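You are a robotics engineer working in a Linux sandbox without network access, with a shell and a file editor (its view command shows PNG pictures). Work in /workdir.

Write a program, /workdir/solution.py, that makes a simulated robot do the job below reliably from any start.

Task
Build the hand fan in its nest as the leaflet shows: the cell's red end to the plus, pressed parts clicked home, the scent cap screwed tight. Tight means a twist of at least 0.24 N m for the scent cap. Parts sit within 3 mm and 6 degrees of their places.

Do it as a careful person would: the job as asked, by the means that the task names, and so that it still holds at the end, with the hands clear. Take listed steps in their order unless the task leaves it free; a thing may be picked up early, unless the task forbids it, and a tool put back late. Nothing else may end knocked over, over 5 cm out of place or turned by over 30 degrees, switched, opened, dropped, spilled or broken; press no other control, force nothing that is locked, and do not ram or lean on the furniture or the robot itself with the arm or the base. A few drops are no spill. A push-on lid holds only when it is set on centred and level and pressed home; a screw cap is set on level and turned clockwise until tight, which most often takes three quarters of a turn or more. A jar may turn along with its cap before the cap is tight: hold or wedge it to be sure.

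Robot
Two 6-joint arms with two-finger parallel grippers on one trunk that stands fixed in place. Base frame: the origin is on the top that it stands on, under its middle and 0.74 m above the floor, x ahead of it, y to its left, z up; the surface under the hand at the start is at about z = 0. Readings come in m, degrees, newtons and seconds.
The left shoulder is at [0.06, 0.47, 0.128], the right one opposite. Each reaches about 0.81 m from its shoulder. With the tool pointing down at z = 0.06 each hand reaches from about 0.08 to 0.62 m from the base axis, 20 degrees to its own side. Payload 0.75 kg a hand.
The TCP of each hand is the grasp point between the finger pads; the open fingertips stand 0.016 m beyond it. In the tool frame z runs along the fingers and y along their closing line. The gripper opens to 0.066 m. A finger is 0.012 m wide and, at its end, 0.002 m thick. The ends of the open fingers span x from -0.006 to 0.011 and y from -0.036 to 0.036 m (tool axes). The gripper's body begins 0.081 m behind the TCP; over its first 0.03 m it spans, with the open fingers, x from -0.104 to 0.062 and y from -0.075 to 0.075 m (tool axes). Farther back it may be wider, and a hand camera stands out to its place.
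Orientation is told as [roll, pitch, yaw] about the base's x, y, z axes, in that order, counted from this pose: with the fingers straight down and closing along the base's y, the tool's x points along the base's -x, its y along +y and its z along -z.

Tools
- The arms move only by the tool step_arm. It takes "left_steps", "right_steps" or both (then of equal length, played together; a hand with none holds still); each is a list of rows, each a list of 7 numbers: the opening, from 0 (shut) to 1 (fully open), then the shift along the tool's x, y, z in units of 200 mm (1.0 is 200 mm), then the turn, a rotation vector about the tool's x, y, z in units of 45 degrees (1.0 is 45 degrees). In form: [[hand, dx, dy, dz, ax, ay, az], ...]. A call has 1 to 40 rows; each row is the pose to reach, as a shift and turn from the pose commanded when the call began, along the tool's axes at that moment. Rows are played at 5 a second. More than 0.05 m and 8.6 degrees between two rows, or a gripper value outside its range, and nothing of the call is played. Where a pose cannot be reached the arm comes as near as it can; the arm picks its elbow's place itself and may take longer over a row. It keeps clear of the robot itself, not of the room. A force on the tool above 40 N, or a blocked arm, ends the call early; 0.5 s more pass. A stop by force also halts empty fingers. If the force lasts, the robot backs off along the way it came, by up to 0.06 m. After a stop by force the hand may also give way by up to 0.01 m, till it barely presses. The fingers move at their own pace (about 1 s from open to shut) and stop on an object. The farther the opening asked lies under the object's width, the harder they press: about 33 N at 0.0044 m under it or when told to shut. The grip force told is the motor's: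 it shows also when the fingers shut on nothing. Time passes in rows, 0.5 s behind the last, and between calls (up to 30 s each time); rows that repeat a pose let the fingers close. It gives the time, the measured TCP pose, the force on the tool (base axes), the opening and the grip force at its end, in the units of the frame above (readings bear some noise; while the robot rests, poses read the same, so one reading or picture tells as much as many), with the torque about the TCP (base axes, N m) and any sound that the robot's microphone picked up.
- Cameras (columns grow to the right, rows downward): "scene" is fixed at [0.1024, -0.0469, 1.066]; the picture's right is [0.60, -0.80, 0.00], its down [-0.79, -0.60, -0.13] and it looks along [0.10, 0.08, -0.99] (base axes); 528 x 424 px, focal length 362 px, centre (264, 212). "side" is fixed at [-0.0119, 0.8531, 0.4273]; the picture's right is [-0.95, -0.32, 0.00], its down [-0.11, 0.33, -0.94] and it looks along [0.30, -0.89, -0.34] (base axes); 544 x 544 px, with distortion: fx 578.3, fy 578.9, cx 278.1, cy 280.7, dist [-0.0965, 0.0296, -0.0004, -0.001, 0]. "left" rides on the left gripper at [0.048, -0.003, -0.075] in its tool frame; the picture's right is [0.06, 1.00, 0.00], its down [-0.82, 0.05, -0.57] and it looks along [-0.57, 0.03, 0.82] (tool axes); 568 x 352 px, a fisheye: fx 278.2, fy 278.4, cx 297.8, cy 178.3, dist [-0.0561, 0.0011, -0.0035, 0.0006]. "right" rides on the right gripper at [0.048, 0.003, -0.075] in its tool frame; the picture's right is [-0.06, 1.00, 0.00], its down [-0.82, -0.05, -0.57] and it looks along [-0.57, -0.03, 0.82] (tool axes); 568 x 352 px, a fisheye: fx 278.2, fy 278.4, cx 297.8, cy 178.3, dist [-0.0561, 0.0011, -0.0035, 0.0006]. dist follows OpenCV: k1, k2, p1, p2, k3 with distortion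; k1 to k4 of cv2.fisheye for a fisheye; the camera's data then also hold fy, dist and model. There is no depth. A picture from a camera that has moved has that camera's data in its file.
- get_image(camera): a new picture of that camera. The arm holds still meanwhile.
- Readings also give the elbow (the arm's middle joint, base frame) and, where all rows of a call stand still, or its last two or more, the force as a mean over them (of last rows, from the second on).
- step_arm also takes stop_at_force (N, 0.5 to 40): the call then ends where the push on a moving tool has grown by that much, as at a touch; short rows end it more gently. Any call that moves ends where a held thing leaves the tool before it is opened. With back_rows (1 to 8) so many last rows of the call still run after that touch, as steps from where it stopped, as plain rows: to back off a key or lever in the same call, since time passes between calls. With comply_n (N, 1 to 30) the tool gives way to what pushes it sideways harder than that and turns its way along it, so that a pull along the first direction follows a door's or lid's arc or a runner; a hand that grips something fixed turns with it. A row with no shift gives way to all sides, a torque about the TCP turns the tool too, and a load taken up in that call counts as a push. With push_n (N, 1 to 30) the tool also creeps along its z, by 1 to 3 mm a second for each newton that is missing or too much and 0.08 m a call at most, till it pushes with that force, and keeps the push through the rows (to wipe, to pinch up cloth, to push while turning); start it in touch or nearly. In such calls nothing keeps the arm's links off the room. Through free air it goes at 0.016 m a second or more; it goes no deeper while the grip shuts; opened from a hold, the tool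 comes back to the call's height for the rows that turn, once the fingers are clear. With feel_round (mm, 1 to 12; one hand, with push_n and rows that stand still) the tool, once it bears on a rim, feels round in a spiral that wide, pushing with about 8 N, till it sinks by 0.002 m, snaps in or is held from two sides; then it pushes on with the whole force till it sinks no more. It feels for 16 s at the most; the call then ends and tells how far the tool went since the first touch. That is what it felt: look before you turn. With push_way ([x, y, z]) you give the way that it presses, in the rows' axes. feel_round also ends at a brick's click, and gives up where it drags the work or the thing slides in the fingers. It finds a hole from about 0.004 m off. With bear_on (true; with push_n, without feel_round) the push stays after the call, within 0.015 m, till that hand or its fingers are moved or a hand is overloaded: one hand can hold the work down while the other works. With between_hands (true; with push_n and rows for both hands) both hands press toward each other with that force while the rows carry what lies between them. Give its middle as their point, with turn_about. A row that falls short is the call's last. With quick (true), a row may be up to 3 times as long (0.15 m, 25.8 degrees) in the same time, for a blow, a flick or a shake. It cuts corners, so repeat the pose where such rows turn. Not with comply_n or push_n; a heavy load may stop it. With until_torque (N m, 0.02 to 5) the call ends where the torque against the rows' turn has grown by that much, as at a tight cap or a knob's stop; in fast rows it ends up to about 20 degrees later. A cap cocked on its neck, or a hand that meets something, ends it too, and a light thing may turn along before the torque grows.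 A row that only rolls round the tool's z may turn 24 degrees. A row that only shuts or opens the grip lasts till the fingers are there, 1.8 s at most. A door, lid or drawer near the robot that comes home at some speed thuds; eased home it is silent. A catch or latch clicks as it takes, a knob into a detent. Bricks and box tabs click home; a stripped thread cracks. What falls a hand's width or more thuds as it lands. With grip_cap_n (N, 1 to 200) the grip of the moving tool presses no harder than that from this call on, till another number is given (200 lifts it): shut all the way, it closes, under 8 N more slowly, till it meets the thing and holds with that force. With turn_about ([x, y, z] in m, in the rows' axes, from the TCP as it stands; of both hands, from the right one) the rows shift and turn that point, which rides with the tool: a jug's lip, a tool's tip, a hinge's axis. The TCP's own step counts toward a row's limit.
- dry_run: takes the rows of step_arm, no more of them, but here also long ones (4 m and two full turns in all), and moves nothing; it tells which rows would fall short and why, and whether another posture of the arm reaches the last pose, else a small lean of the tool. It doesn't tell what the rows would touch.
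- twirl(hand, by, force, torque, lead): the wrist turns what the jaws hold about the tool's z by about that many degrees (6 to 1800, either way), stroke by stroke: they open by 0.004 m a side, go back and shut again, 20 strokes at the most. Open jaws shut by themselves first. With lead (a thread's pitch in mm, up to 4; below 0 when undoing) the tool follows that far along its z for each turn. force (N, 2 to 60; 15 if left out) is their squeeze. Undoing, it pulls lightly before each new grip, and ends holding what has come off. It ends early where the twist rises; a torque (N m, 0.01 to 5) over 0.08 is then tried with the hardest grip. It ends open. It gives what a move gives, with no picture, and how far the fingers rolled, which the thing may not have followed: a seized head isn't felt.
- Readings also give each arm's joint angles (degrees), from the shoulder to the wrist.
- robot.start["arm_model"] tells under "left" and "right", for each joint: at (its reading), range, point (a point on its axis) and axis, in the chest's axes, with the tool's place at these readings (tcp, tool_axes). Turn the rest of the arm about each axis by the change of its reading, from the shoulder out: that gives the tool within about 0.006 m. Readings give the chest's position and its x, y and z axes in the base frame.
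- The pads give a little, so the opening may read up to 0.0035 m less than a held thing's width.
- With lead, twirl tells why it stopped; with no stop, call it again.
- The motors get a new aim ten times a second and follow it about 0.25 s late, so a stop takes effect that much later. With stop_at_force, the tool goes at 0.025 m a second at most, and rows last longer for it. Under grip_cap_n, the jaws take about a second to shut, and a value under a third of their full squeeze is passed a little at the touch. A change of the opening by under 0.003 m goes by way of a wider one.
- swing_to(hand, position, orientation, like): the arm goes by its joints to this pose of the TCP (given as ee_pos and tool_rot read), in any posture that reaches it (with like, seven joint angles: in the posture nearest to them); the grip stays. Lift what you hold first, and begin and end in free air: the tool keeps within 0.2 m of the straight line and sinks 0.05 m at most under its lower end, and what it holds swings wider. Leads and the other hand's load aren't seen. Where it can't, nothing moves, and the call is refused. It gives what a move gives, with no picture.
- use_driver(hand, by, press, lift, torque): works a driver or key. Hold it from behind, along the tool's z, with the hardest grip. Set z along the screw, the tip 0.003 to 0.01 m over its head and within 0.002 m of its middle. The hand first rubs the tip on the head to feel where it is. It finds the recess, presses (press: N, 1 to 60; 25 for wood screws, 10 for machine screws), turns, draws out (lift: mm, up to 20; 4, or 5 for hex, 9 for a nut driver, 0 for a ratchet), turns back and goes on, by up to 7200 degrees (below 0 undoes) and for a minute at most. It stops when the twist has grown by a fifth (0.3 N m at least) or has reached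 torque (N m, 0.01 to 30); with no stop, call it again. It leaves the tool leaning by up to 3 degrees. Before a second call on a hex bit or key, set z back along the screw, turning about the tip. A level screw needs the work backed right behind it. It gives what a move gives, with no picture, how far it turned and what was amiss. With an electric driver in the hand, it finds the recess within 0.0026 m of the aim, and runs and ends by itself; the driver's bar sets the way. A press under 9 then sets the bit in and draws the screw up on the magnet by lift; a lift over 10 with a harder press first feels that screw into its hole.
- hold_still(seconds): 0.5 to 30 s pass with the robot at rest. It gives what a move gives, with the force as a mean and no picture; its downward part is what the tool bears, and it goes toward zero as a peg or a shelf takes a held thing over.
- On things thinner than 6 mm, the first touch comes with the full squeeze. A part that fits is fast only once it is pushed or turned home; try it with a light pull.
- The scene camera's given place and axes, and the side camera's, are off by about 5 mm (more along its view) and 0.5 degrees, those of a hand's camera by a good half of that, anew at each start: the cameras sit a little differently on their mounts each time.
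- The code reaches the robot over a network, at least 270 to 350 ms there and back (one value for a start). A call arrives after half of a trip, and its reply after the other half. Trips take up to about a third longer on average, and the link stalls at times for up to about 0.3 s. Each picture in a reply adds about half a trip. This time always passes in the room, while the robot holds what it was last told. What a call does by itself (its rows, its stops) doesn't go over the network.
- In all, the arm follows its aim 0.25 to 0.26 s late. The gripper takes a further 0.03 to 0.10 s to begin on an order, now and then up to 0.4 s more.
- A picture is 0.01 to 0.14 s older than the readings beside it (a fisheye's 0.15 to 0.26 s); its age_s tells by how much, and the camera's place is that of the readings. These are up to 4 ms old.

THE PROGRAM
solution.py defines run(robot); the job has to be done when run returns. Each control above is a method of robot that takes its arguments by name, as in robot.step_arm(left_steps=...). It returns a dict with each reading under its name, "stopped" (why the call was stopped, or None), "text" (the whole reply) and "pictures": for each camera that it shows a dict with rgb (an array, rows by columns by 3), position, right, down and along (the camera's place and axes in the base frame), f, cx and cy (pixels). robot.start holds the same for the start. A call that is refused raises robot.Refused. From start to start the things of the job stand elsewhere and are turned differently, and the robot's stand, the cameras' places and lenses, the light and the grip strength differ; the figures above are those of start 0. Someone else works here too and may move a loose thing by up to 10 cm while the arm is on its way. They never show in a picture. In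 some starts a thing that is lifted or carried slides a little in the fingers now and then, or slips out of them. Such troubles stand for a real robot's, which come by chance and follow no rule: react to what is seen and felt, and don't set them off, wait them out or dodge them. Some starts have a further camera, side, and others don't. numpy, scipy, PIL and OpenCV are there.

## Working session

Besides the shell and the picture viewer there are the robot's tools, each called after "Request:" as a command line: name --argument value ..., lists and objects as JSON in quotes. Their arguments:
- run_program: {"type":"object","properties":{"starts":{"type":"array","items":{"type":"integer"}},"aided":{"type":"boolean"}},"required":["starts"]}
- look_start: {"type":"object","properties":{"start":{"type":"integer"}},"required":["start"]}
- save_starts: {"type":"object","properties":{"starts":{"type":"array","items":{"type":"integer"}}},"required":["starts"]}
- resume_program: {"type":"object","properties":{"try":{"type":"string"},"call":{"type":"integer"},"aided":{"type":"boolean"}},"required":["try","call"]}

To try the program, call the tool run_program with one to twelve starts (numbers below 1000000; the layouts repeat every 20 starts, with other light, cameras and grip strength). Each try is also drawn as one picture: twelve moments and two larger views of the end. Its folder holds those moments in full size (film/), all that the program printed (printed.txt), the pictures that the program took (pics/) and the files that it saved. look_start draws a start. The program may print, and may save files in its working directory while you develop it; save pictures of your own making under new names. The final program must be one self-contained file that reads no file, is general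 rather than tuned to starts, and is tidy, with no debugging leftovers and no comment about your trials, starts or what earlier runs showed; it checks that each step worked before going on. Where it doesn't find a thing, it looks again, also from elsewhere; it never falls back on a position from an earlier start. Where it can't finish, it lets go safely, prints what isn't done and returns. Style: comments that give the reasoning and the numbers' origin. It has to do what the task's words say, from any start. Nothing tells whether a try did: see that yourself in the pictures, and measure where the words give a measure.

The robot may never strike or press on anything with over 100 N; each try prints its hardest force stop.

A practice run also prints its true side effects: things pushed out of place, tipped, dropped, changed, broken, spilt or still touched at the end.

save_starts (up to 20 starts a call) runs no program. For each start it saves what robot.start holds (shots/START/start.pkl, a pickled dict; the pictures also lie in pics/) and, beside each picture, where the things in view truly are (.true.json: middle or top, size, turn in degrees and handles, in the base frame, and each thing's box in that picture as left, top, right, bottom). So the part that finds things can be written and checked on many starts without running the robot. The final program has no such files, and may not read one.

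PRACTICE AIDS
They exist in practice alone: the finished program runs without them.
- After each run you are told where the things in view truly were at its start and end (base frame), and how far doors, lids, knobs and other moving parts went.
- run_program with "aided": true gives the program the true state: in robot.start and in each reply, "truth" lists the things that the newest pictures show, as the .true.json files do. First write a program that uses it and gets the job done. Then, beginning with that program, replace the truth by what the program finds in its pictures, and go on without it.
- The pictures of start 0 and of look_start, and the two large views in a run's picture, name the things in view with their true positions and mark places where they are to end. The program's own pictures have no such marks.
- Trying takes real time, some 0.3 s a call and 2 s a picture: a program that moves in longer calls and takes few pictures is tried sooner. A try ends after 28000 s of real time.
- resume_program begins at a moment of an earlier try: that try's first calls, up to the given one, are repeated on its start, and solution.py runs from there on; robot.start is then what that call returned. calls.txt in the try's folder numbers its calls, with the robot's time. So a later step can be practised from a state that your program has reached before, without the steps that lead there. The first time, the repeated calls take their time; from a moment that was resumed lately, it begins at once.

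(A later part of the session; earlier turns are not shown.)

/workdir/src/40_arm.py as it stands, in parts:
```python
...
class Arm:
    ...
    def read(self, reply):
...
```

```bash
cd /workdir; cat > tmp/sum.py <<'EOF'
import sys,glob,re
# compact summary: one line per part
for d in sorted(glob.glob('/workdir/runs/%s*'%sys.argv[1])):
    L=open(d+'/notes.txt').read().splitlines(); print('#####',d.split('/')[-1],L[-1][:9])
    cur=[];
    def flush():
        if not cur: return
        t='\n'.join(cur); head=cur[0][3:].split('[')[0]
        pecks=t.count('peck'); F=re.findall(r'press (\d+) \[([^\]]*)\]',t); snap="'snap'" in t
        sup=re.findall(r'v\d+ \w (.*?) sup (\S+)',t)
        seated=[l for l in cur if ' seated ' in l]
        print(f'{head:42}','pk',pecks,'F',F[-1][0] if F else '-','z',F[-1][1].split()[-1] if F else '-','S' if snap else ' ',' '.join(s[2:] if s[0]=='0' else '**' for n,s in sup),'|',re.sub(r'\s+',' ',seated[-1].split(' n ')[1]) if seated else '')
        for l in cur:
            if l.startswith('!!') or 'stroke' in l or l.startswith('  end') or (l.startswith('   [') and ' None ' not in l): print('      ',l[:200])
    for l in L:
        if l.startswith('##'): flush(); cur=[l]
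        elif cur: cur.append(l)
    flush()
EOF
python3 tmp/sum.py 026
```

```text
##### 026_start40 cpu 107.9
front shell left False lean 0              pk 0 F - z -   93 88 89 | 
front shell right True lean 10             pk 1 F 4 z 1.26   95 94 93 90 66 70 88 | 566 [-0.9 -0.47 0.93 0.16 -0.02 -0.02] shell [397 -10 27] y-90 t0
motor left True lean 20                    pk 1 F 2 z -0.45 S 90 89 87 86 73 73 90 | 106 [-0.17 0.38 0.06 0.51 0.74 0. ] motor [450 -10 30] y-69 t0
five-blade impeller left True lean 20      pk 1 F 2 z 1.01 S 96 91 87 80 65 70 97 | 158 [-0.64 1.27 1.08 0.08 0.05 31.46] peller [449 -10 42] y30 t0
power key right True lean 10               pk 1 F 4 z 2.6   90 85 89 80 76 72 85 | 53 [ 1.57 -0.19 -1.79 0.14 -0.75 -0.01] er key [394 -10 28] y101 t0
speed board right True lean 10             pk 1 F 4 z 0.12   80 78 57 70 72 77 79 | 249 [-0.01 0.22 0.07 -0.07 0.07 -0.07] board [393 -10 49] y-90 t0
short cell left True lean 10               pk 1 F 2 z -0.44 S 83 86 94 94 68 72 94 | 156 [ 0.47 -0.08 -0.86 0.07 -1.64 -0.4 ] t cell [343 -10 37] y-91 t1
handle cover right True lean 10            pk 1 F 2 z 0.13 S 92 97 98 98 80 76 91 | 135 [-0.45 0.23 0.52 0.07 -0.82 0.1 ] cover [360 -10 45] y-90 t0
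speed wheel right True lean 10             pk 1 F 2 z -0.45 S 98 93 ** 97 59 52 88 | 83 [-0.13 -0.47 0.44 -0.13 0.45 -0.03] wheel [393 -10 61] y-27 t0
back grille right False lean 0             pk 0 F - z -   92 90 87 | 
back grille right True lean 20             pk 1 F 2 z -0.04 S 93 94 87 87 70 52 92 | 339 [ 0.13 -0.21 0.69 0.31 -0.32 0.04] grille [449 -11 53] y2 t0
scent pad right True lean 20               pk 1 F 4 z 0.25   96 96 91 73 71 72 98 | 54 [ 1.81 1.61 -1.75 0.99 -1.85 -0.03] nt pad [451 -10 68] y178 t0
scent cap right True lean 20               pk 1 F 4 z 3.8   90 91 98 85 66 73 79 | 78 [-0.32 -0.09 1.07 0.96 -1.13 0.01] nt cap [450 -11 70] y89 t0
##### 026_start41 cpu 112.7
front shell left False lean 0              pk 0 F - z -   95 91 93 | 
front shell left True lean 0               pk 1 F 4 z 0.3   89 87 81 82 ** 89 85 | 564 [-0.45 -0.77 0.16 -0.49 0.59 -0.18] shell [347 40 27] y-90 t0
motor left True lean 0                     pk 1 F 2 z -0.35 S 71 70 65 64 59 67 81 | 106 [-0.37 -0.28 1.21 0.26 0.29 0. ] motor [399 40 30] y-83 t0
five-blade impeller left True lean 10      pk 1 F 2 z 0.09 S 91 87 87 85 51 64 96 | 156 [-0.75 0.79 1.39 0.22 0.28 52.63] peller [400 40 42] y-166 t0
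power key left True lean 10                pk 1 F 4 z 0.07   96 97 96 84 63 61 ** | 53 [ 1.16 -0.11 -1.61 -0.72 -1.38 -0.02] er key [344 40 28] y133 t0
       !! speed board neither hand can reach it [' board [556 313  14] y162 t0'] [' board [556 313  14] y162 t0']
       !! speed board neither hand can reach it [' board [556 313  14] y162 t0'] [' board [556 313  14] y162 t0']
       !! speed board neither hand can reach it [' board [556 313  14] y162 t0'] [' board [556 313  14] y162 t0']
       !! speed board neither hand can reach it [' board [556 313  14] y162 t0'] [' board [556 313  14] y162 t0']
       !! speed board neither hand can reach it [' board [556 313  14] y162 t0'] [' board [556 313  14] y162 t0']
       !! speed board neither hand can reach it [' board [556 313  14] y162 t0'] [' board [556 313  14] y162 t0']
       !! speed board neither hand can reach it [' board [556 313  14] y162 t0'] [' board [556 313  14] y162 t0']
       !! speed board neither hand can reach it [' board [556 313  14] y162 t0'] [' board [556 313  14] y162 t0']
##### 026_start48 cpu 153.3
front shell right False lean 0             pk 0 F - z -   12 | 
       !! front shell it is no longer where it was [' shell [185  93  17] y-79 t0'] [' shell [185  93  17] y-79 t0']
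front shell right False lean 10            pk 0 F - z -   92 91 78 | 
front shell right True lean 0              pk 1 F 4 z 1.54   93 90 84 84 ** 91 89 | 572 [ 0.39 -0.12 0.34 -0.37 0.58 0.11] shell [347 -60 27] y-90 t0
motor left False lean 0                    pk 0 F - z -   80 80 69 | 
motor right True lean 0                    pk 1 F 2 z 0.24 S 86 77 67 78 57 71 81 | 121 [-0.72 0.04 0.94 -0.01 1.19 -0.01] motor [399 -60 30] y176 t0
five-blade impeller left False lean 0      pk 0 F - z -   91 89 89 | 
five-blade impeller right True lean 0      pk 1 F 2 z 0.88 S 96 95 93 94 49 66 93 | 151 [-0.73 0.4 1.51 -0.12 0.11 44.26] peller [399 -61 42] y-30 t0
power key left False lean 0                pk 0 F - z -   95 98 95 | 
power key right True lean 10               pk 1 F 4 z -0.88   91 93 87 95 69 74 96 | 53 [ 1.02 -0.23 -1.38 0.04 -0.78 -0.02] er key [343 -61 28] y-40 t0
speed board left False lean 0              pk 0 F - z -   78 73 74 | 
speed board right True lean 0              pk 1 F 4 z 0.45   72 74 68 63 73 81 77 | 252 [ 0.03 -0.51 0.96 -0.57 -0.17 -0.26] board [343 -60 49] y-90 t0
short cell left False lean 10              pk 0 F - z -   95 93 94 | 
short cell right True lean 0               pk 1 F 4 z -1.09 S 89 93 90 92 72 73 88 | 163 [-0.25 0.03 0.17 -0.02 -0.85 0.32] t cell [293 -60 37] y-90 t2
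handle cover right True lean 0             pk 1 F 16 z 1.43   96 97 98 98 83 68 92 | 139 [ 1.21 3. 2.91 3.37 -1.86 -0.06] cover [311 -56 48] y-90 t5
speed wheel right True lean 0              pk 1 F 16 z 0.28   93 80 92 90 54 53 94 | 82 [-0.16 1.5 2.38 2.93 -0.79 -0.01] wheel [343 -59 63] y-52 t5
back grille right False lean 0             pk 0 F - z -   95 91 82 | 
back grille right True lean 0              pk 1 F 2 z 0.63 S 95 94 90 80 50 52 93 | 322 [-0.02 1.38 -0.3 -0.03 0.75 -0.32] grille [399 -60 53] y95 t0
scent pad right True lean 10               pk 1 F 4 z 0.39   ** 99 86 78 68 69 99 | 71 [ 0.48 0.38 -1.3 -0.06 -0.7 -0.07] nt pad [399 -60 68] y-56 t0
scent cap right True lean 10               pk 1 F 4 z 2.36   86 86 ** ** 62 65 91 | 78 [-0.84 -0.82 1.53 -2.21 1.63 -0. ] nt cap [400 -59 70] y138 t0
tighten right                              pk 0 F - z -   59 61 | 
         stroke [0.39 0.35 0.45 0.36 0.35 0.45 0.37 0.35] [-1.3   0.29 -0.23] [] ['grille [399 -60  53] y53 t1', 'nt cap [399 -60  70] y113 t1']
         stroke [0.38 0.29 0.27 0.21 0.19 0.33 0.38 0.38] [-1.48 -0.05 -0.85] [] ['grille [399 -60  53] y42 t1', 'nt cap [399 -59  70] y102 t1']
         stroke [0.37 0.39 0.43 0.38 0.33 0.28 0.29 0.27] [-1.38 -0.35 -0.31] [] ['grille [399 -60  53] y26 t0', 'nt cap [399 -60  70] y86 t0']
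         stroke [0.39 0.33 0.34 0.23 0.31 0.47 0.43 0.36] [-1.21  0.02 -0.52] [] ['grille [399 -60  53] y11 t0', 'nt cap [399 -60  70] y72 t0']
         end ['grille [399 -60  53] y12 t0', 'nt cap [399 -60  70] y73 t0']
##### 026_start49 cpu 154.6
front shell left False lean 0              pk 0 F - z -   88 87 83 | 
front shell left True lean 10              pk 1 F 4 z 0.78   91 91 85 91 76 87 85 | 552 [-0.11 1.12 1.15 0.19 -0.14 0.34] shell [247 -59 27] y-90 t0
motor left True lean 10                    pk 1 F 2 z 0.23 S 82 83 79 87 74 79 87 | 108 [ 0.75 -0.84 -1.59 -1.33 -0.94 -0. ] motor [300 -61 30] y-49 t0
five-blade impeller right True lean 0      pk 1 F 2 z 1.1 S 94 91 66 91 48 61 92 | 148 [-0.85 0.24 1.47 0.01 -0.02 51.95] peller [301 -60 42] y122 t0
power key left True lean 10                pk 0 F - z -   00 | 
       !! power key it is no longer where it was ['er key [261 133   6] y172 t0'] ['er key [261 133   6] y172 t0']
power key left True lean 10                pk 1 F 4 z 0.39   80 79 74 70 70 71 96 | 53 [-0.81 0.19 -2.83 -0.09 -0.01 0.03] er key [244 -59 28] y55 t0
speed board left False lean 10             pk 0 F - z -   72 69 | 
       !! speed board the fingers did not close on it [' board [429 200  13] y32 t0'] [' board [429 200  13] y32 t0']
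speed board left False lean 10             pk 0 F - z -   72 71 | 
       !! speed board the fingers did not close on it [' board [433 201  14] y35 t0'] [' board [433 201  14] y35 t0']
speed board left False lean 10             pk 0 F - z -   70 68 65 | 
speed board right True lean 0              pk 0 F - z -   76 69 | 
       !! speed board the fingers did not close on it [' board [144  63  14] y-89 t1'] [' board [144  63  14] y-89 t1']
speed board right True lean 0              pk 1 F 4 z 0.49   77 70 58 58 72 81 74 | 253 [ 0.31 0.09 1.02 -0.16 0.05 -0.73] board [244 -59 49] y-91 t0
short cell right False lean 0              pk 0 F - z -   78 78 78 | 
short cell right True lean 0               pk 1 F 4 z -1.5 S 89 90 88 91 69 68 89 | 159 [ 0.14 -0.08 -0.73 0.02 -0.28 0.08] t cell [193 -60 37] y-90 t1
handle cover right True lean 0             pk 1 F 16 z -0.32 S 94 95 97 97 79 65 86 | 137 [-0.65 0.19 1.13 0.87 -1. 0.39] cover [210 -60 45] y-90 t0
speed wheel right True lean 0              pk 1 F 2 z -0.31 S 96 84 95 90 59 59 98 | 59 [ 0.44 0.6 -0.36 -0.13 0.3 -0. ] wheel [243 -60 61] y171 t0
back grille right False lean 0             pk 0 F - z -   93 89 86 | 
back grille right True lean 0              pk 1 F 2 z 0.28 S 91 90 87 86 64 59 87 | 308 [ 0.27 0.01 -0.06 -0.3 -0.23 -0.09] grille [299 -60 53] y107 t0
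scent pad right True lean 0                pk 1 F 4 z 0.91   97 89 82 86 69 68 98 | 54 [ 0.45 0.55 -1.95 0.47 -0.24 -0. ] nt pad [300 -61 68] y49 t0
scent cap right True lean 10               pk 1 F 4 z 3.78   99 94 90 91 81 84 88 | 78 [-0.01 -0.21 1.41 -0.05 -1.45 0. ] nt cap [300 -61 70] y-103 t0
tighten right                              pk 0 F - z -   62 58 | 
         stroke [0.27 0.34 0.37 0.37 0.38 0.33 0.38 0.32] [-0.6   0.26 -1.76] [] ['grille [300 -61  53] y86 t0', 'nt cap [300 -61  70] y-124 t0']
         stroke [0.36 0.41 0.35 0.33 0.36 0.27 0.27 0.25] [-0.5  -0.23  0.05] [] ['grille [300 -61  53] y72 t0', 'nt cap [300 -61  70] y-138 t0']
         stroke [0.25 0.33 0.32 0.34 0.42 0.41 0.33 0.29] [-1.11  0.44 -0.36] [] ['grille [300 -61  53] y57 t0', 'nt cap [300 -61  70] y-153 t0']
         end ['grille [299 -60  53] y59 t0', 'nt cap [299 -60  70] y-151 t0']
```

```bash
cd /workdir && wc -l src/*.py dev/*.py && cat src/10_geo.py src/40_arm.py src/50_hand.py
```

```text
    91 src/10_geo.py
   140 src/20_shape.py
   116 src/25_parts.py
    66 src/27_catalogue.py
   161 src/30_vision.py
   265 src/40_arm.py
    86 src/50_hand.py
   199 src/60_site.py
   209 src/65_survey.py
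   273 src/70_handling.py
   132 src/75_cap.py
    55 src/80_job.py
    15 dev/arm0.py
   131 dev/edge.py
    47 dev/exp.py
    42 dev/exp_board.py
    79 dev/exp_cap.py
    29 dev/exp_steps.py
    77 dev/geo.py
    60 dev/h.py
   103 dev/lib.py
     5 dev/mk.py
  2381 total
import itertools

import cv2
import numpy as np
from scipy.optimize import least_squares
from scipy.spatial.transform import Rotation

DEG = np.pi / 180
DOWN = np.diag([-1.0, 1.0, -1.0])  # the tool's axes at orientation [0, 0, 0]


# --------------------------------------------------------------------------------------
# Rigid motions. A pose is a 4 x 4 matrix, a twist is [shift, rotation vector].
# --------------------------------------------------------------------------------------

def pose(rotation=np.eye(3), place=(0, 0, 0)):
    result = np.eye(4)
    result[:3, :3] = rotation
    result[:3, 3] = place
    return result


def inverse(t):
    return pose(t[:3, :3].T, -t[:3, :3].T @ t[:3, 3])


def rotation_of(vector):
    return cv2.Rodrigues(np.asarray(vector, float))[0]


def vector_of(rotation):
    return Rotation.from_matrix(rotation).as_rotvec()


def from_twist(twist):
    return pose(rotation_of(twist[3:]), twist[:3])


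def to_twist(t):
    return np.r_[t[:3, 3], vector_of(t[:3, :3])]


def apply(t, points):
    return np.asarray(points, float) @ t[:3, :3].T + t[:3, 3]


def level(x=0.0, y=0.0, z=0.0, yaw=0.0):
    return pose(rotation_of([0, 0, yaw]), [x, y, z])


def shifted(t, x=0.0, y=0.0, z=0.0):
    return level(x, y, z) @ t


def yaw_of(t):
    return np.arctan2(t[1, 0] - t[0, 1], t[0, 0] + t[1, 1])


def tilt_of(t):
    return np.arccos(np.clip(t[2, 2], -1, 1))


def wrapped(angle):
    return (angle + np.pi) % (2 * np.pi) - np.pi


def pointing(yaw, lean):
    """Tool rotation with the closing line level and the fingers leaning toward `yaw`."""
    return rotation_of([0, 0, yaw]) @ rotation_of([0, -lean, 0]) @ DOWN


def adjoint(t):
    """Matrix that carries a small twist from the frame t into t's parent frame."""
    rotation = t[:3, :3]
    lever = np.cross(t[:3, 3], rotation.T).T
    return np.block([[rotation, lever], [np.zeros((3, 3)), rotation]])


def spread(across, up, tilt, yaw):
    """Covariance of a pose in its own frame, from deviations in mm and degrees."""
    return np.diag(np.array([across, across, up, tilt * DEG, tilt * DEG, yaw * DEG]) ** 2)


def nearest_rotation(matrix):
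    u, _, vt = np.linalg.svd(np.asarray(matrix, float))
    return u @ vt


def unit(vectors):
    return vectors / (np.linalg.norm(vectors, axis=-1, keepdims=True) + 1e-12)


# --------------------------------------------------------------------------------------
# The arm. All motion is planned in joint angles, where sag and friction are simple.
# --------------------------------------------------------------------------------------

FULL_OPENING = 66.0
FINGERTIP = np.array([3.8, 0.0, 16.0])  # middle of the two fingertips in the tool frame
# N mm of torque for each radian between a joint and its command, from pressing on the table.
JOINT_STIFFNESS = np.array([200e3, 200e3, 220e3, 60e3, 68e3, 17e3])


class Interrupted(Exception):
    """A move ended early, or the arm is not where it was sent."""


class Chain:
    """Forward and inverse kinematics from the robot's own arm model."""

    JOINTS = [0, 1, 3, 4, 5, 6]  # the third of the seven listed joints is a dummy

    def __init__(self, model, chest):
        self.home = np.radians(model["at"])[self.JOINTS]
        self.limits = np.radians(model["range"])[self.JOINTS]
        self.points = apply(chest, 1000 * np.array(model["point"])[self.JOINTS])
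        self.axes = unit(np.array(model["axis"])[self.JOINTS]) @ chest[:3, :3].T
        self.tool = chest @ pose(nearest_rotation(np.transpose(model["tool_axes"])),
                                 1000 * np.array(model["tcp"]))
        self.shoulder = self.points[1]

    def frames(self, q):
        """The tool's pose, and each joint's axis and a point on it."""
        rotation, shift = np.eye(3), np.zeros(3)
        axes, points = np.empty((6, 3)), np.empty((6, 3))
        for k in range(6):
            axes[k], points[k] = rotation @ self.axes[k], rotation @ self.points[k] + shift
            rotation = rotation @ rotation_of(self.axes[k] * (q[k] - self.home[k]))
            shift = points[k] - rotation @ self.points[k]
        return pose(rotation, shift) @ self.tool, axes, points

    def forward(self, q):
        return self.frames(q)[0]

    def jacobian(self, q):
        tool, axes, points = self.frames(q)
        return tool, np.vstack([np.cross(axes, tool[:3, 3] - points).T, axes.T])

    def solve(self, goal, q):
        """The joint angles for `goal` that are reached from q; None if there are none."""
        q = np.array(q, float)
        scale = np.array([1, 1, 1, 200, 200, 200])
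        for _ in range(25):
            tool, jacobian = self.jacobian(q)
            error = scale * np.r_[goal[:3, 3] - tool[:3, 3],
                                  vector_of(goal[:3, :3] @ tool[:3, :3].T)]
            if np.abs(error).max() < 0.005:
                return q
            jacobian = jacobian * scale[:, None]
            step = np.linalg.solve(jacobian.T @ jacobian + 4 * np.eye(6), jacobian.T @ error)
            q += step * min(1.0, 0.5 / np.abs(step).max())
            q[2] = max(q[2], 2 * DEG)  # the elbow bends one way only
        return None


class Arm:
    """`q` are the joint angles as the motors read them; the links stand at q + `zero_error`."""

    def __init__(self, robot, side):
        self.robot, self.side = robot, side
        self.sign = 1 if side == "left" else -1
        start = robot.start
        chest = pose(nearest_rotation(np.transpose(start["chest axes"])),
                     1000 * np.array(start["chest position"]))
        self.chain = Chain(start["arm_model"][side], chest)
        self.zero_error = np.zeros(6)
        self.mount = None          # the camera's pose in the tool frame
        self.opening = FULL_OPENING
        self.learnt = np.zeros((6, 2))  # what the model lacks of each joint's sag and friction
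        self.doubt = np.tile(np.diag([0.2 * DEG, 0.15 * DEG]) ** 2, (6, 1, 1))
        self.bearing = np.zeros(6)      # the share of the command that presses down
        self.heard = []
        self.load = None                # (part, its pose in the tool frame)
        self.read(start)
        self.command, self.in_step = self.q.copy(), False

    # ---- state

    def read(self, reply):
        side = self.side
        rotation = Rotation.from_euler("xyz", reply[side + "_tool_rot"], degrees=True).as_matrix()
        reading = pose(rotation @ DOWN, 1000 * np.array(reply[side + "_ee_pos"]))
        # Joints (to 0.1 degrees) and pose (to 0.1 mm and degrees) together give q more finely.
        q = np.radians(reply[side + "_joint angles"])[Chain.JOINTS]
        tool, jacobian = self.chain.jacobian(q)
        error = np.r_[reading[:3, 3] - tool[:3, 3], vector_of(reading[:3, :3] @ tool[:3, :3].T)]
        weighted = jacobian.T * np.repeat([1, 1 / DEG ** 2], 3)
        self.q = q + np.linalg.solve(weighted @ jacobian + np.eye(6) / DEG ** 2, weighted @ error)
        self.force = np.array(reply.get(side + "_mean force", reply[side + "_force"]))
        self.torque = np.array(reply[side + "_torque"])
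        self.width = 1000 * reply[side + "_width"]
        self.squeeze = reply[side + "_grasp_force"]
        self.heard += [line[7:] for line in reply["text"].splitlines() if line.startswith("heard: ")]
        self.reply = reply

    def tool(self, q=None):
        return self.chain.forward((self.q if q is None else q) + self.zero_error)

    def reach(self, goal, q):
        """Joint angles for a pose, in the posture of q; None if out of range."""
        q = self.chain.solve(goal, q + self.zero_error)
        if q is None or (q < self.chain.limits[:, 0] + 5 * DEG).any() or (
                q > self.chain.limits[:, 1] - 5 * DEG).any():
            return None
        return q - self.zero_error

    def near(self, goal, q=None):
        q = self.reach(goal, self.q if q is None else q)
        if q is None:
            raise Interrupted("a pose is out of reach")
        return q

    def posture(self, goal):
        """Joint angles for a pose with the elbow up and the wrist down; None if out of range."""
        wrist = goal[:3, 3] - 200 * goal[:3, 2] - self.chain.shoulder  # 200 mm behind the TCP
        if np.linalg.norm(wrist) > 600:
            return None
        home, q = self.chain.tool, self.chain.home.copy()
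        reach = home[:3, 3] - self.chain.shoulder
        swing = wrapped(np.arctan2(wrist[1], wrist[0]) - np.arctan2(reach[1], reach[0]))
        q[0] += swing * np.sign(self.chain.axes[0, 2])
        roll = yaw_of(goal @ pose(DOWN)) - yaw_of(home @ pose(DOWN)) - swing
        q[5] = wrapped(q[5] + roll * np.sign(self.chain.axes[5, 2]))
        q = self.chain.solve(goal, q)
        if q is None:
            return None
        q[5] = wrapped(q[5])
        room = np.minimum(q - self.chain.limits[:, 0], self.chain.limits[:, 1] - q)
        return q - self.zero_error if room.min() > 12 * DEG and q[4] > 12 * DEG else None

    # ---- sag and friction

    def lead(self, q, way):
        """How far the command must lie beyond q for joints that come from the side `way`."""
        tool, _, points = self.chain.frames(q)
        out = np.linalg.norm((tool[:3, 3] - points[1])[:2])
        # Measured in free air: the shoulder's sag and friction grow with the reach.
        sag = np.array([0, -0.0029 * (out - 90), -0.5, 0, 0, 0])
        friction = np.array([0.22, 0.15 - 0.35 * sag[1], 0.3, 0.2, 0.1, 0.35])
        return sag * DEG + self.learnt[:, 0] + way * np.maximum(friction * DEG + self.learnt[:, 1], 0)

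    def learn(self, miss, way, travel):
        """Kalman update after a free move: friction stays, the sag changes with the posture."""
        for k in np.flatnonzero(travel > 0.1 * DEG):
            doubt, row = self.doubt[k], np.array([1, way[k]])
            doubt[0, 0] += (0.02 * DEG + 0.004 * travel.max()) ** 2
            gain = doubt @ row / (row @ doubt @ row + (0.13 * DEG) ** 2)
            self.learnt[k] += gain * miss[k]
            doubt -= np.outer(gain, row @ doubt)

    def send(self, commands, openings=None, **options):
        """Play joint commands as rows, at most 40 to a call."""
        openings = [self.opening] * len(commands) if openings is None else openings
        for first in range(0, len(commands), 40):
            back, rows = inverse(self.chain.forward(self.command)), []
            for command, opening in list(zip(commands, openings))[first:first + 40]:
                twist = to_twist(back @ self.chain.forward(command))
                rows.append([float(np.clip(opening / FULL_OPENING, 0, 1)),
                             *(twist[:3] / 200).tolist(), *(twist[3:] / (45 * DEG)).tolist()])
            reply = self.robot.step_arm(**{self.side + "_steps": rows}, **options)
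            self.read(reply)
            self.command, self.opening = np.array(command), opening
            if reply["stopped"]:
                self.lose_step(reply["stopped"])

    def lose_step(self, why):
        """After an early end, the commanded pose that rows count from is only roughly known."""
        self.command, self.bearing, self.in_step = self.q + self.lead(self.q, 0), np.zeros(6), False
        raise Interrupted(why)

    def follow(self, path, force=None, **options):
        """Go through joint angles, each joint's command leading it by its sag and friction.

        Near or in touch, give a force: the tool then also bears straight down with so many N.
        """
        before, command = self.q, self.command - self.bearing
        self.bearing = -(force or 0) * self.chain.jacobian(path[-1])[1][2] / JOINT_STIFFNESS
        anchor, way, commands = before.copy(), np.zeros(6), []
        for q in path:
            moves = np.abs(q - anchor) > 0.04 * DEG  # the others keep their command, and so stay
            way[moves], anchor[moves] = np.sign(q - anchor)[moves], q[moves]
            command = np.where(moves, q + self.lead(q, way), command)
            commands.append(command + self.bearing)
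        self.send(self.spaced(commands), **options)
        miss = path[-1] - self.q
        if force is None:
            if np.abs(miss).max() > 2.5 * DEG:
                self.in_step = False
                raise Interrupted("the arm did not get where it was sent")
            self.learn(miss, way, np.abs(self.q - before))

    def spaced(self, commands, shift=42.0, turn=7.5 * DEG):
        """The commands, with more put between them where a row would be too long."""
        rows, last = [], self.command
        for command in commands:
            count = 1
            while True:
                steps = np.linspace(last, command, count + 1)
                poses = [self.chain.forward(step) for step in steps]
                twists = np.array([to_twist(inverse(a) @ b) for a, b in zip(poses, poses[1:])])
                excess = max(np.linalg.norm(twists[:, :3], axis=1).max() / shift,
                             np.linalg.norm(twists[:, 3:], axis=1).max() / turn)
                if excess <= 1:
                    break
                count = max(count + 1, int(count * excess))
            rows += list(steps[1:])
            last = command
        return rows

    # ---- moves

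    def swing(self, q):
        """Go by the robot's own joint move, after which the commanded pose is known again."""
        command = q + self.lead(q, np.sign(q - self.q))
        goal = self.chain.forward(command)
        angles = Rotation.from_matrix(goal[:3, :3] @ DOWN).as_euler("xyz", degrees=True)
        self.read(self.robot.swing_to(
            hand=self.side, position=(goal[:3, 3] / 1000).tolist(), orientation=angles.tolist(),
            like=np.degrees(np.insert(command, 2, 0)).tolist()))
        self.command, self.bearing, self.in_step = command, np.zeros(6), True
        if self.reply["stopped"]:
            self.lose_step(self.reply["stopped"])

    def straight(self, goal, step=12.0):
        """Joint angles along the straight line from the tool to `goal`."""
        start = self.tool()
        shift, turn = goal[:3, 3] - start[:3, 3], vector_of(goal[:3, :3] @ start[:3, :3].T)
        count = int(max(np.linalg.norm(shift) / step, np.linalg.norm(turn) / (6 * DEG))) + 1
        path = [self.q]
        for part in np.arange(1, count + 1) / count:
            path.append(self.near(pose(rotation_of(turn * part) @ start[:3, :3],
                                       start[:3, 3] + shift * part), path[-1]))
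        return path[1:]

    def slide(self, goal, force=None):
        self.follow(self.straight(goal), force)

    def miss(self, goal, point=FINGERTIP):
        return apply(goal, point) - apply(self.tool(), point)

    def settle(self, goal, across, up, point=FINGERTIP, tries=6):
        """Creep up on a pose: each move ends about 0.5 mm off, but the reading tells where."""
        for _ in range(tries):
            miss = self.miss(goal, point)
            turn = np.linalg.norm(vector_of(goal[:3, :3] @ self.tool()[:3, :3].T))
            if np.hypot(miss[0], miss[1]) < across and abs(miss[2]) < up and turn < 0.8 * DEG:
                return True
            self.slide(goal)
        return False

    def jaws(self, opening, **options):
        self.send([self.command] * 2, [opening] * 2, **options)

    def rest(self):
        """Let the arm come to rest: a hand camera's picture is up to 0.26 s old."""
        self.send([self.command])


# --------------------------------------------------------------------------------------
# The hand: how it looks to its own camera, and the room it takes up.
# --------------------------------------------------------------------------------------

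# One finger of the shut gripper in the tool frame, from its outline in the hand cameras.
TIP_NEAR, TIP_FAR, ROOT_FAR = (8.7, -0.15, 16), (-1.1, -0.15, 16), (-21.6, 5.55, -40)
TIP_BACK, MIDDLE_BACK = (8.7, 1.85, 16), (14.85, 15.3, -15)
FINGER_OUTLINE = [TIP_NEAR, TIP_FAR, ROOT_FAR, (-32, 8, -66), (-30, 50, -75), (20, 90, -75),
                  (28, 34, -52), (27, 29, -47), (19, 24, -36), TIP_BACK, TIP_NEAR]


def both_fingers(points, width):
    points = np.asarray(points, float) + (0, width / 2, 0)
    return points, points * (1, -1, 1)


def finger_shape(width):
    shape = Shape()
    for a, b in ((TIP_NEAR, TIP_FAR), (TIP_FAR, ROOT_FAR), (TIP_BACK, MIDDLE_BACK)):
        for points in both_fingers(np.linspace(a, b, 21)[1:-1], width):
            shape.curve(points)
    return shape


def mask_fingers(view, mount, width):
    outline = np.vstack([np.linspace(a, b, 8) for a, b in zip(FINGER_OUTLINE, FINGER_OUTLINE[1:])])
    mask = np.zeros_like(view.usable)
    for points in both_fingers(outline, width):
        pixels = view.lens.project(apply(inverse(mount), points))
        cv2.fillPoly(mask, [np.round(pixels).astype(np.int32)], 1)
    view.usable[cv2.dilate(mask, np.ones((7, 7), np.uint8)) > 0] = 0


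def hand_points(width):
    """Points on the surface of the fingers, and of the gripper's body with its camera."""
    sections = ((16, -2.0, 9.5, 0, 2.2), (-15, -13, 15, 3, 15.3), (-45, -24, 27, 6, 29))
    corners = np.array([[(x, y, z) for x in (x0, (x0 + x1) / 2, x1) for y in (y0, y1)]
                        for z, x0, x1, y0, y1 in sections])
    finger = np.vstack([np.linspace(corners[0], corners[1], 9),
                        np.linspace(corners[1], corners[2], 4)[1:]]).reshape(-1, 3)
    body = [(x, y, z) for x in (-104, -50, 0, 62) for y in (-75, -37, 0, 37, 75)
            for z in (-81, -111)]
    camera = [(x, y, -62) for x in (35, 66) for y in (-22, 22)]
    wrist = [(x, y, z) for x in (-45, 45) for y in (-45, 45) for z in (-170, -230)]
    return np.vstack(both_fingers(finger, width)), np.array(body + camera + wrist, float)


def take_picture(arm):
    arm.rest()
    picture = arm.robot.get_image(camera=arm.side)["pictures"][arm.side]
    if arm.mount is None:  # the picture's data tell the mount as it was drawn up
        axes = np.transpose([picture["right"], picture["down"], picture["along"]])
        arm.mount = inverse(arm.chain.forward(arm.q)) @ pose(
            nearest_rotation(axes), 1000 * np.array(picture["position"]))
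    view = View(picture, arm.tool() @ arm.mount)
    rows, columns = np.indices(view.usable.shape)
    middle = np.array(view.usable.shape) / 2
    view.usable[np.hypot(rows - middle[0], columns - middle[1]) > 262] = 0  # the lens's rim
    return view


def look(arm):
    view = take_picture(arm)
    mask_fingers(view, arm.mount, arm.width)
    return view


def calibrate_camera(arm):
    """The camera sits a few mm off its mount; the fingers' outlines tell how."""
    place = None
    for opening in (12.0, 38.0, FULL_OPENING):
        arm.jaws(opening)
        view, fingers = take_picture(arm), finger_shape(arm.width)
        if place is None:
            place = inverse(arm.mount)
            carry = adjoint(arm.mount)
            covariance = carry @ spread(3, 3, 0.25, 0.25) @ carry.T
            starts = [found for z in (-6, -3, 0, 3, 6)
                      for found in view.search(fingers, place @ level(z=z), 8, keep=1)]
        fit = max((view.refine(fingers, start, place, covariance, reaches=(4, 3, 2, 2))
                   for start in starts), key=lambda f: f.support)
        place, covariance, starts = fit.place, fit.covariance, [fit.place]
    arm.mount = inverse(place)
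    return fit.support
```

```bash
cd /workdir && cat src/60_site.py src/27_catalogue.py
```

```text
# --------------------------------------------------------------------------------------
# The site: what stands where, and how the arms' readings err.
# --------------------------------------------------------------------------------------

PLATE_TOP = 10.0  # the shell's head lies on the nest's plate
STAND = Shape().tube(0, 52, 0, 40).tube(0, 25, 0, 900)  # the robot's own pole


class Site:
    def __init__(self, robot):
        self.arms = [Arm(robot, "left"), Arm(robot, "right")]
        self.parts = parts_of_the_fan()
        self.nest = None
        self.fixtures = [(STAND, np.eye(4))]  # what is neither a part nor the nest
        self.sightings = []  # of the nest: (arm, joint angles, Fit in the camera's frame)
        self.surveys = 0

    def work(self):
        """The nest with the parts that are in it, in the shell's frame."""
        shape = Shape().add(nest_shape(), level(z=-9.0), edges=not self.parts[0].fitted)
        for part in self.parts:
            if part.fitted:
                shape.add(part.shape, part.seat, edges=part.looks <= 1)
        return shape

    def work_place(self):
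        return self.nest @ level(z=PLATE_TOP)

    def obstacles(self, without=None):
        loose = [(part.shape, part.place) for part in self.parts
                 if part.place is not None and part is not without]
        work = [] if self.nest is None else [(self.work(), self.work_place())]
        return loose + work + self.fixtures

    def calibrate(self):
        """Find the joints' zero errors with which the nest stands still and lies level."""
        noise = spread(0.7, 0.7, 0.25, 0.25)  # what zero errors alone do not explain

        def errors(x):
            zeros = {"left": x[:6], "right": x[6:12]}
            rows = [x[:12] / (2.5 * DEG)]
            for arm, q, fit in self.sightings:
                seen = arm.chain.forward(q + zeros[arm.side]) @ arm.mount @ fit.place
                error = to_twist(inverse(level(x[12], x[13], PLATE_TOP, x[14])) @ seen)
                rows.append(np.linalg.solve(np.linalg.cholesky(fit.covariance + noise), error))
            return np.concatenate(rows)

        start = np.r_[self.arms[0].zero_error, self.arms[1].zero_error,
                      self.nest[:2, 3], yaw_of(self.nest)]
        result = least_squares(errors, start, x_scale=[DEG] * 12 + [3, 3, DEG],
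                               loss="soft_l1", f_scale=2, max_nfev=12)
        self.arms[0].zero_error, self.arms[1].zero_error = result.x[:6], result.x[6:12]
        self.nest = level(*result.x[12:14], 0, result.x[14])


def clearance(points, obstacles):
    """The least distance from the points to the obstacles, counted up to 40 mm."""
    least = 40.0
    for shape, place in obstacles:
        local = apply(inverse(place), points)
        low, high = shape.bounds()
        local = local[((local > low - least) & (local < high + least)).all(1)]
        if len(local):
            least = min(least, shape.distance(local).min())
    return least


def find(view, shape, expected, covariance, reach=0.0, yaws=(0.0,), heights=(0.0,), screens=()):
    """The best fit of a shape near its expected pose in the base frame."""
    back = inverse(view.camera)
    prior, screens = back @ expected, [(other, back @ place) for other, place in screens]
    fits = [view.refine(shape, prior, prior, covariance, screens)]
    for z in heights if reach else ():
        for start in view.search(shape, prior @ level(z=z), reach, yaws, screens):
            fits.append(view.refine(shape, start, start @ level(z=-z), covariance, screens))
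    return max(fits, key=lambda fit: fit.support)


# --------------------------------------------------------------------------------------
# Ways through free air.
# --------------------------------------------------------------------------------------

CARRY_HEIGHT = 50.0  # nothing that lies loose on the bench is taller than 34 mm


def crossing(arm, q, goal, q_goal):
    """Joint angles along a straight line on which a held part stays level; None if out of reach."""
    start = arm.tool(q)
    turn = goal[:3, :3] @ start[:3, :3].T
    rough = (q_goal - q)[[0, 5]] @ np.sign(arm.chain.axes[[0, 5], 2])
    yaw = rough + wrapped(yaw_of(turn) - rough)
    rest = vector_of(rotation_of([0, 0, -yaw]) @ turn)
    shift = goal[:3, 3] - start[:3, 3]
    count = int(max(np.linalg.norm(shift) / 30, abs(yaw) / (7 * DEG),
                    np.linalg.norm(rest) / (5 * DEG))) + 1
    path = [q]
    for part in np.arange(1, count + 1) / count:
        rotation = rotation_of([0, 0, yaw * part]) @ rotation_of(rest * part) @ start[:3, :3]
        q = arm.reach(pose(rotation, start[:3, 3] + shift * part), path[-1])
        if q is None:
            return None
        path.append(q)
    return path[1:] if np.abs(path[-1] - q_goal).max() < DEG else None


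def route(arm, goal, obstacles, load=None):
    """Up, across and down to `goal`, as low as keeps 12 mm clear of everything."""
    points = np.vstack(hand_points(arm.opening) + (() if load is None else (load,)))
    start, q_goal = arm.tool(), arm.posture(goal)
    if q_goal is None:
        raise Interrupted("a pose is out of reach")

    def raised(place, height):
        return shifted(place, z=max(0, height - apply(place, points)[:, 2].min()))

    def drawn_in(place, distance):
        """The same pose, nearer to the shoulder, where the arm can go higher and turn freely."""
        out = (place[:3, 3] - arm.chain.shoulder)[:2]
        return shifted(place, *(-unit(out) * max(0, np.linalg.norm(out) - distance)))

    for distance, height in itertools.product((np.inf, 480, 380), CARRY_HEIGHT + np.arange(5) * 20):
        first, last = raised(start, height), raised(goal, height)
        path = [arm.q]
        stops = [first, drawn_in(first, distance), drawn_in(last, distance), last, goal]
        for index, stop in enumerate(stops):
            q = arm.posture(stop) if index >= 2 else arm.reach(stop, path[-1])
            leg = None if q is None else crossing(arm, path[-1], stop, q)
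            if leg is None or (0 < index < 4 and min(
                    clearance(apply(arm.tool(step), points), obstacles) for step in leg) < 12):
                break
            path += [step for step in leg if np.abs(step - path[-1]).max() > 1e-4]
        else:
            return path[1:] or path
    raise Interrupted("there is no free way for the hand")


def strain(arm, goal):
    """How awkward a pose is, with room to rise above it: 0 when easy, inf when out of reach."""
    q = arm.posture(shifted(goal, z=70))
    if q is None or arm.posture(goal) is None:
        return np.inf
    bend, roll = q[2] / DEG, abs(q[5]) / DEG
    # A stretched arm moves in jerks; a folded one brings the wrist close to its own base.
    if not 25 < bend < 150:
        return np.inf
    return max(0, (55 - bend) / 15) ** 2 + max(0, (bend - 130) / 15) ** 2 + (roll / 150) ** 4


def travel(site, arm, goal):
    load, part = None, None
    if arm.load is not None:
        part, held = arm.load
        load = apply(held, part.points)
    arm.follow(route(arm, goal, site.obstacles(without=part), load))


def parking_place(arm):
    return pose(pointing(0, 0), (250, 440 * arm.sign, 200))


def park(site, arm):
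    if np.linalg.norm(arm.miss(parking_place(arm))) > 30:
        travel(site, arm, parking_place(arm))


def aimed(arm, target, yaw, lean, distance):
    """The tool pose from which the camera has `target` in the middle of its picture."""
    rotation = pointing(yaw, lean)
    return pose(rotation, target - rotation @ apply(arm.mount, (0, 0, distance)))


def sight_nest(site, arm):
    """Look at the nest from several sides; the differences show the joints' zero errors."""
    middle, count = apply(site.nest, (-50, 0, 10)), 0
    out = np.arctan2(*(middle - arm.chain.shoulder)[1::-1])
    hand = np.vstack(hand_points(arm.opening))
    for turn, distance in ((0, 230), (-55, 170), (55, 170), (0, 150), (-30, 200), (30, 200)):
        goals = [aimed(arm, middle, out + turn * DEG, lean * DEG, distance + back)
                 for back in (0, 50, 100) for lean in (-15, 0, 15, 25)]
        goals = [goal for goal in goals if strain(arm, shifted(goal, z=-40)) < 2
                 and apply(goal, FINGERTIP)[2] > 60
                 and clearance(apply(goal, hand), site.obstacles()) > 25]
        if not goals or count == 4:
            continue
        travel(site, arm, goals[0])
        # Until the first sighting, the camera may be some centimetres from where it is read.
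        search = (14,) if count else (40, np.radians([-5, 0, 5]), (-16, -8, 0, 8, 16))
        view = look(arm)
        fit = find(view, site.work(), site.work_place(), spread(10, 8, 3, 3), *search)
        note("nest", arm, view, site.work(), fit, site.work_place())
        if fit.support > 0.55:
            site.sightings.append((arm, arm.q.copy(), fit))
            site.calibrate()
            count += 1
    log("  zero", np.degrees(arm.zero_error), site.nest[:2, 3])
    if count < 2:
        raise Interrupted(f"the {arm.side} hand's camera does not make out the nest")


def leaflet_shape():
    """A tent card, from the middle of its front foot; it leans back by 36 degrees."""
    face = pose(rotation_of([0, 36 * DEG, 0]))
    return Shape().add(Shape().box(-2, 2, -212, 212, 0, 328), face).box(100, 190, -212, 212, 0, 140)


# Tints as View.tints gives them, read off the parts in pictures under various light.
GREY, LILAC, PINK, YELLOW = (0.66, 0.25), (0.72, 0.48), (1.17, 0.49), (0.72, -0.42)
GREEN, BLUE = (0.0, -0.2), (0.35, 0.5)
REDDER, BRIGHTER, DARKER = (1, 0, 0), (0, 0, 1), (0, 0, -1)


class Part:
    """A part of the fan: how it looks, where it is held, and where it goes."""

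    def __init__(self, name, shape, tint, seat, entry, grip, width, clicks=False,
                 grip_yaws=None, mark=None, looks=0):
        self.name, self.shape, self.tint = name, shape, tint
        self.seat = level(seat[0], 0, seat[1])  # its pose in the shell's frame when it is home
        self.entry = entry                      # how far above the seat it first can touch
        self.grip = np.array([grip[0], 0, grip[1]])  # where the fingertips go
        self.width, self.clicks = width, clicks
        self.round = grip_yaws is None          # it may be held and seated at any turn
        self.grip_yaws = np.radians(range(0, 360, 20) if self.round else grip_yaws)
        self.mark = mark                        # a spot whose tint tells its ends apart
        self.looks = looks if self.round else 1  # turns in a circle that look alike; 0 for any
        self.place = None                       # where it lies, as far as that is known
        self.fitted = False
        edges = shape.edges_from(np.array([1e3, 0, 0]))[:, :3]
        self.points = edges[::len(edges) // 80 + 1]
        self.top = edges[:, 2].max()
        self.radius = np.hypot(edges[:, 0], edges[:, 1]).max()

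    def yaws(self, step):
        """The turns to try when looking for it."""
        return np.radians(np.arange(0, 360 / self.looks, step) if self.looks else [0])

    def grasp(self, yaw, lean):
        """The tool's pose in the part's frame. A leaning fingertip's corner dips by 5 mm sin."""
        rotation = pointing(yaw, lean)
        return pose(rotation, self.grip + (0, 0, 5 * abs(np.sin(lean))) - rotation @ FINGERTIP)


def parts_of_the_fan():
    """In the leaflet's order."""
    ends, sides = (0, 180), (0, 90, 180, 270)
    return [
        Part("front shell", shell_shape(), LILAC + (0.05,), (0, 0), 10, (-52, 20), 42, False, ends),
        Part("motor", motor_shape(), (0.7, 0.15, 0.55), (0, 6.4), 7, (0, 10), 24, True),
        Part("five-blade impeller", impeller_shape(), GREY + (0.75,), (0, 24.5), 10, (0, 10), 23.4,
             True, looks=5),
        Part("power key", key_shape(), GREY + (0.42,), (-56, 12), 7, (0, 9), 15),
        Part("speed board", board_shape(), BLUE + (-0.05,), (-56, 25), 6, (0, 5), 12.7, False,
             sides, ((-10.7, -7.5, 4.55), BRIGHTER)),
        Part("short cell", cell_shape(), GREEN + (0.5,), (-106, 19), 10, (0, 7), 18, True,
             ends, ((20, 0, 18), REDDER)),
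        Part("handle cover", cover_shape(), LILAC + (0.6,), (-89, 24.6), 9, (0, 8), 42, True,
             ends, ((33, 0, 19.6), DARKER)),
        Part("speed wheel", disc_shape(9.05, 0.8, 10.5), PINK + (0.2,), (-56, 44.5), 7, (0, 4), 18,
             True),
        Part("back grille", grille_shape(), LILAC + (0.15,), (0, 28), 6, (0, 18), 30, True),
        Part("scent pad", disc_shape(8.5, 0.75, 9.25), YELLOW + (0.7,), (0, 52.5), 5, (0, 5.5), 17),
        Part("scent cap", cap_shape(), GREY + (0.7,), (0, 52.6), 9, (0, 5), 30),
    ]
```

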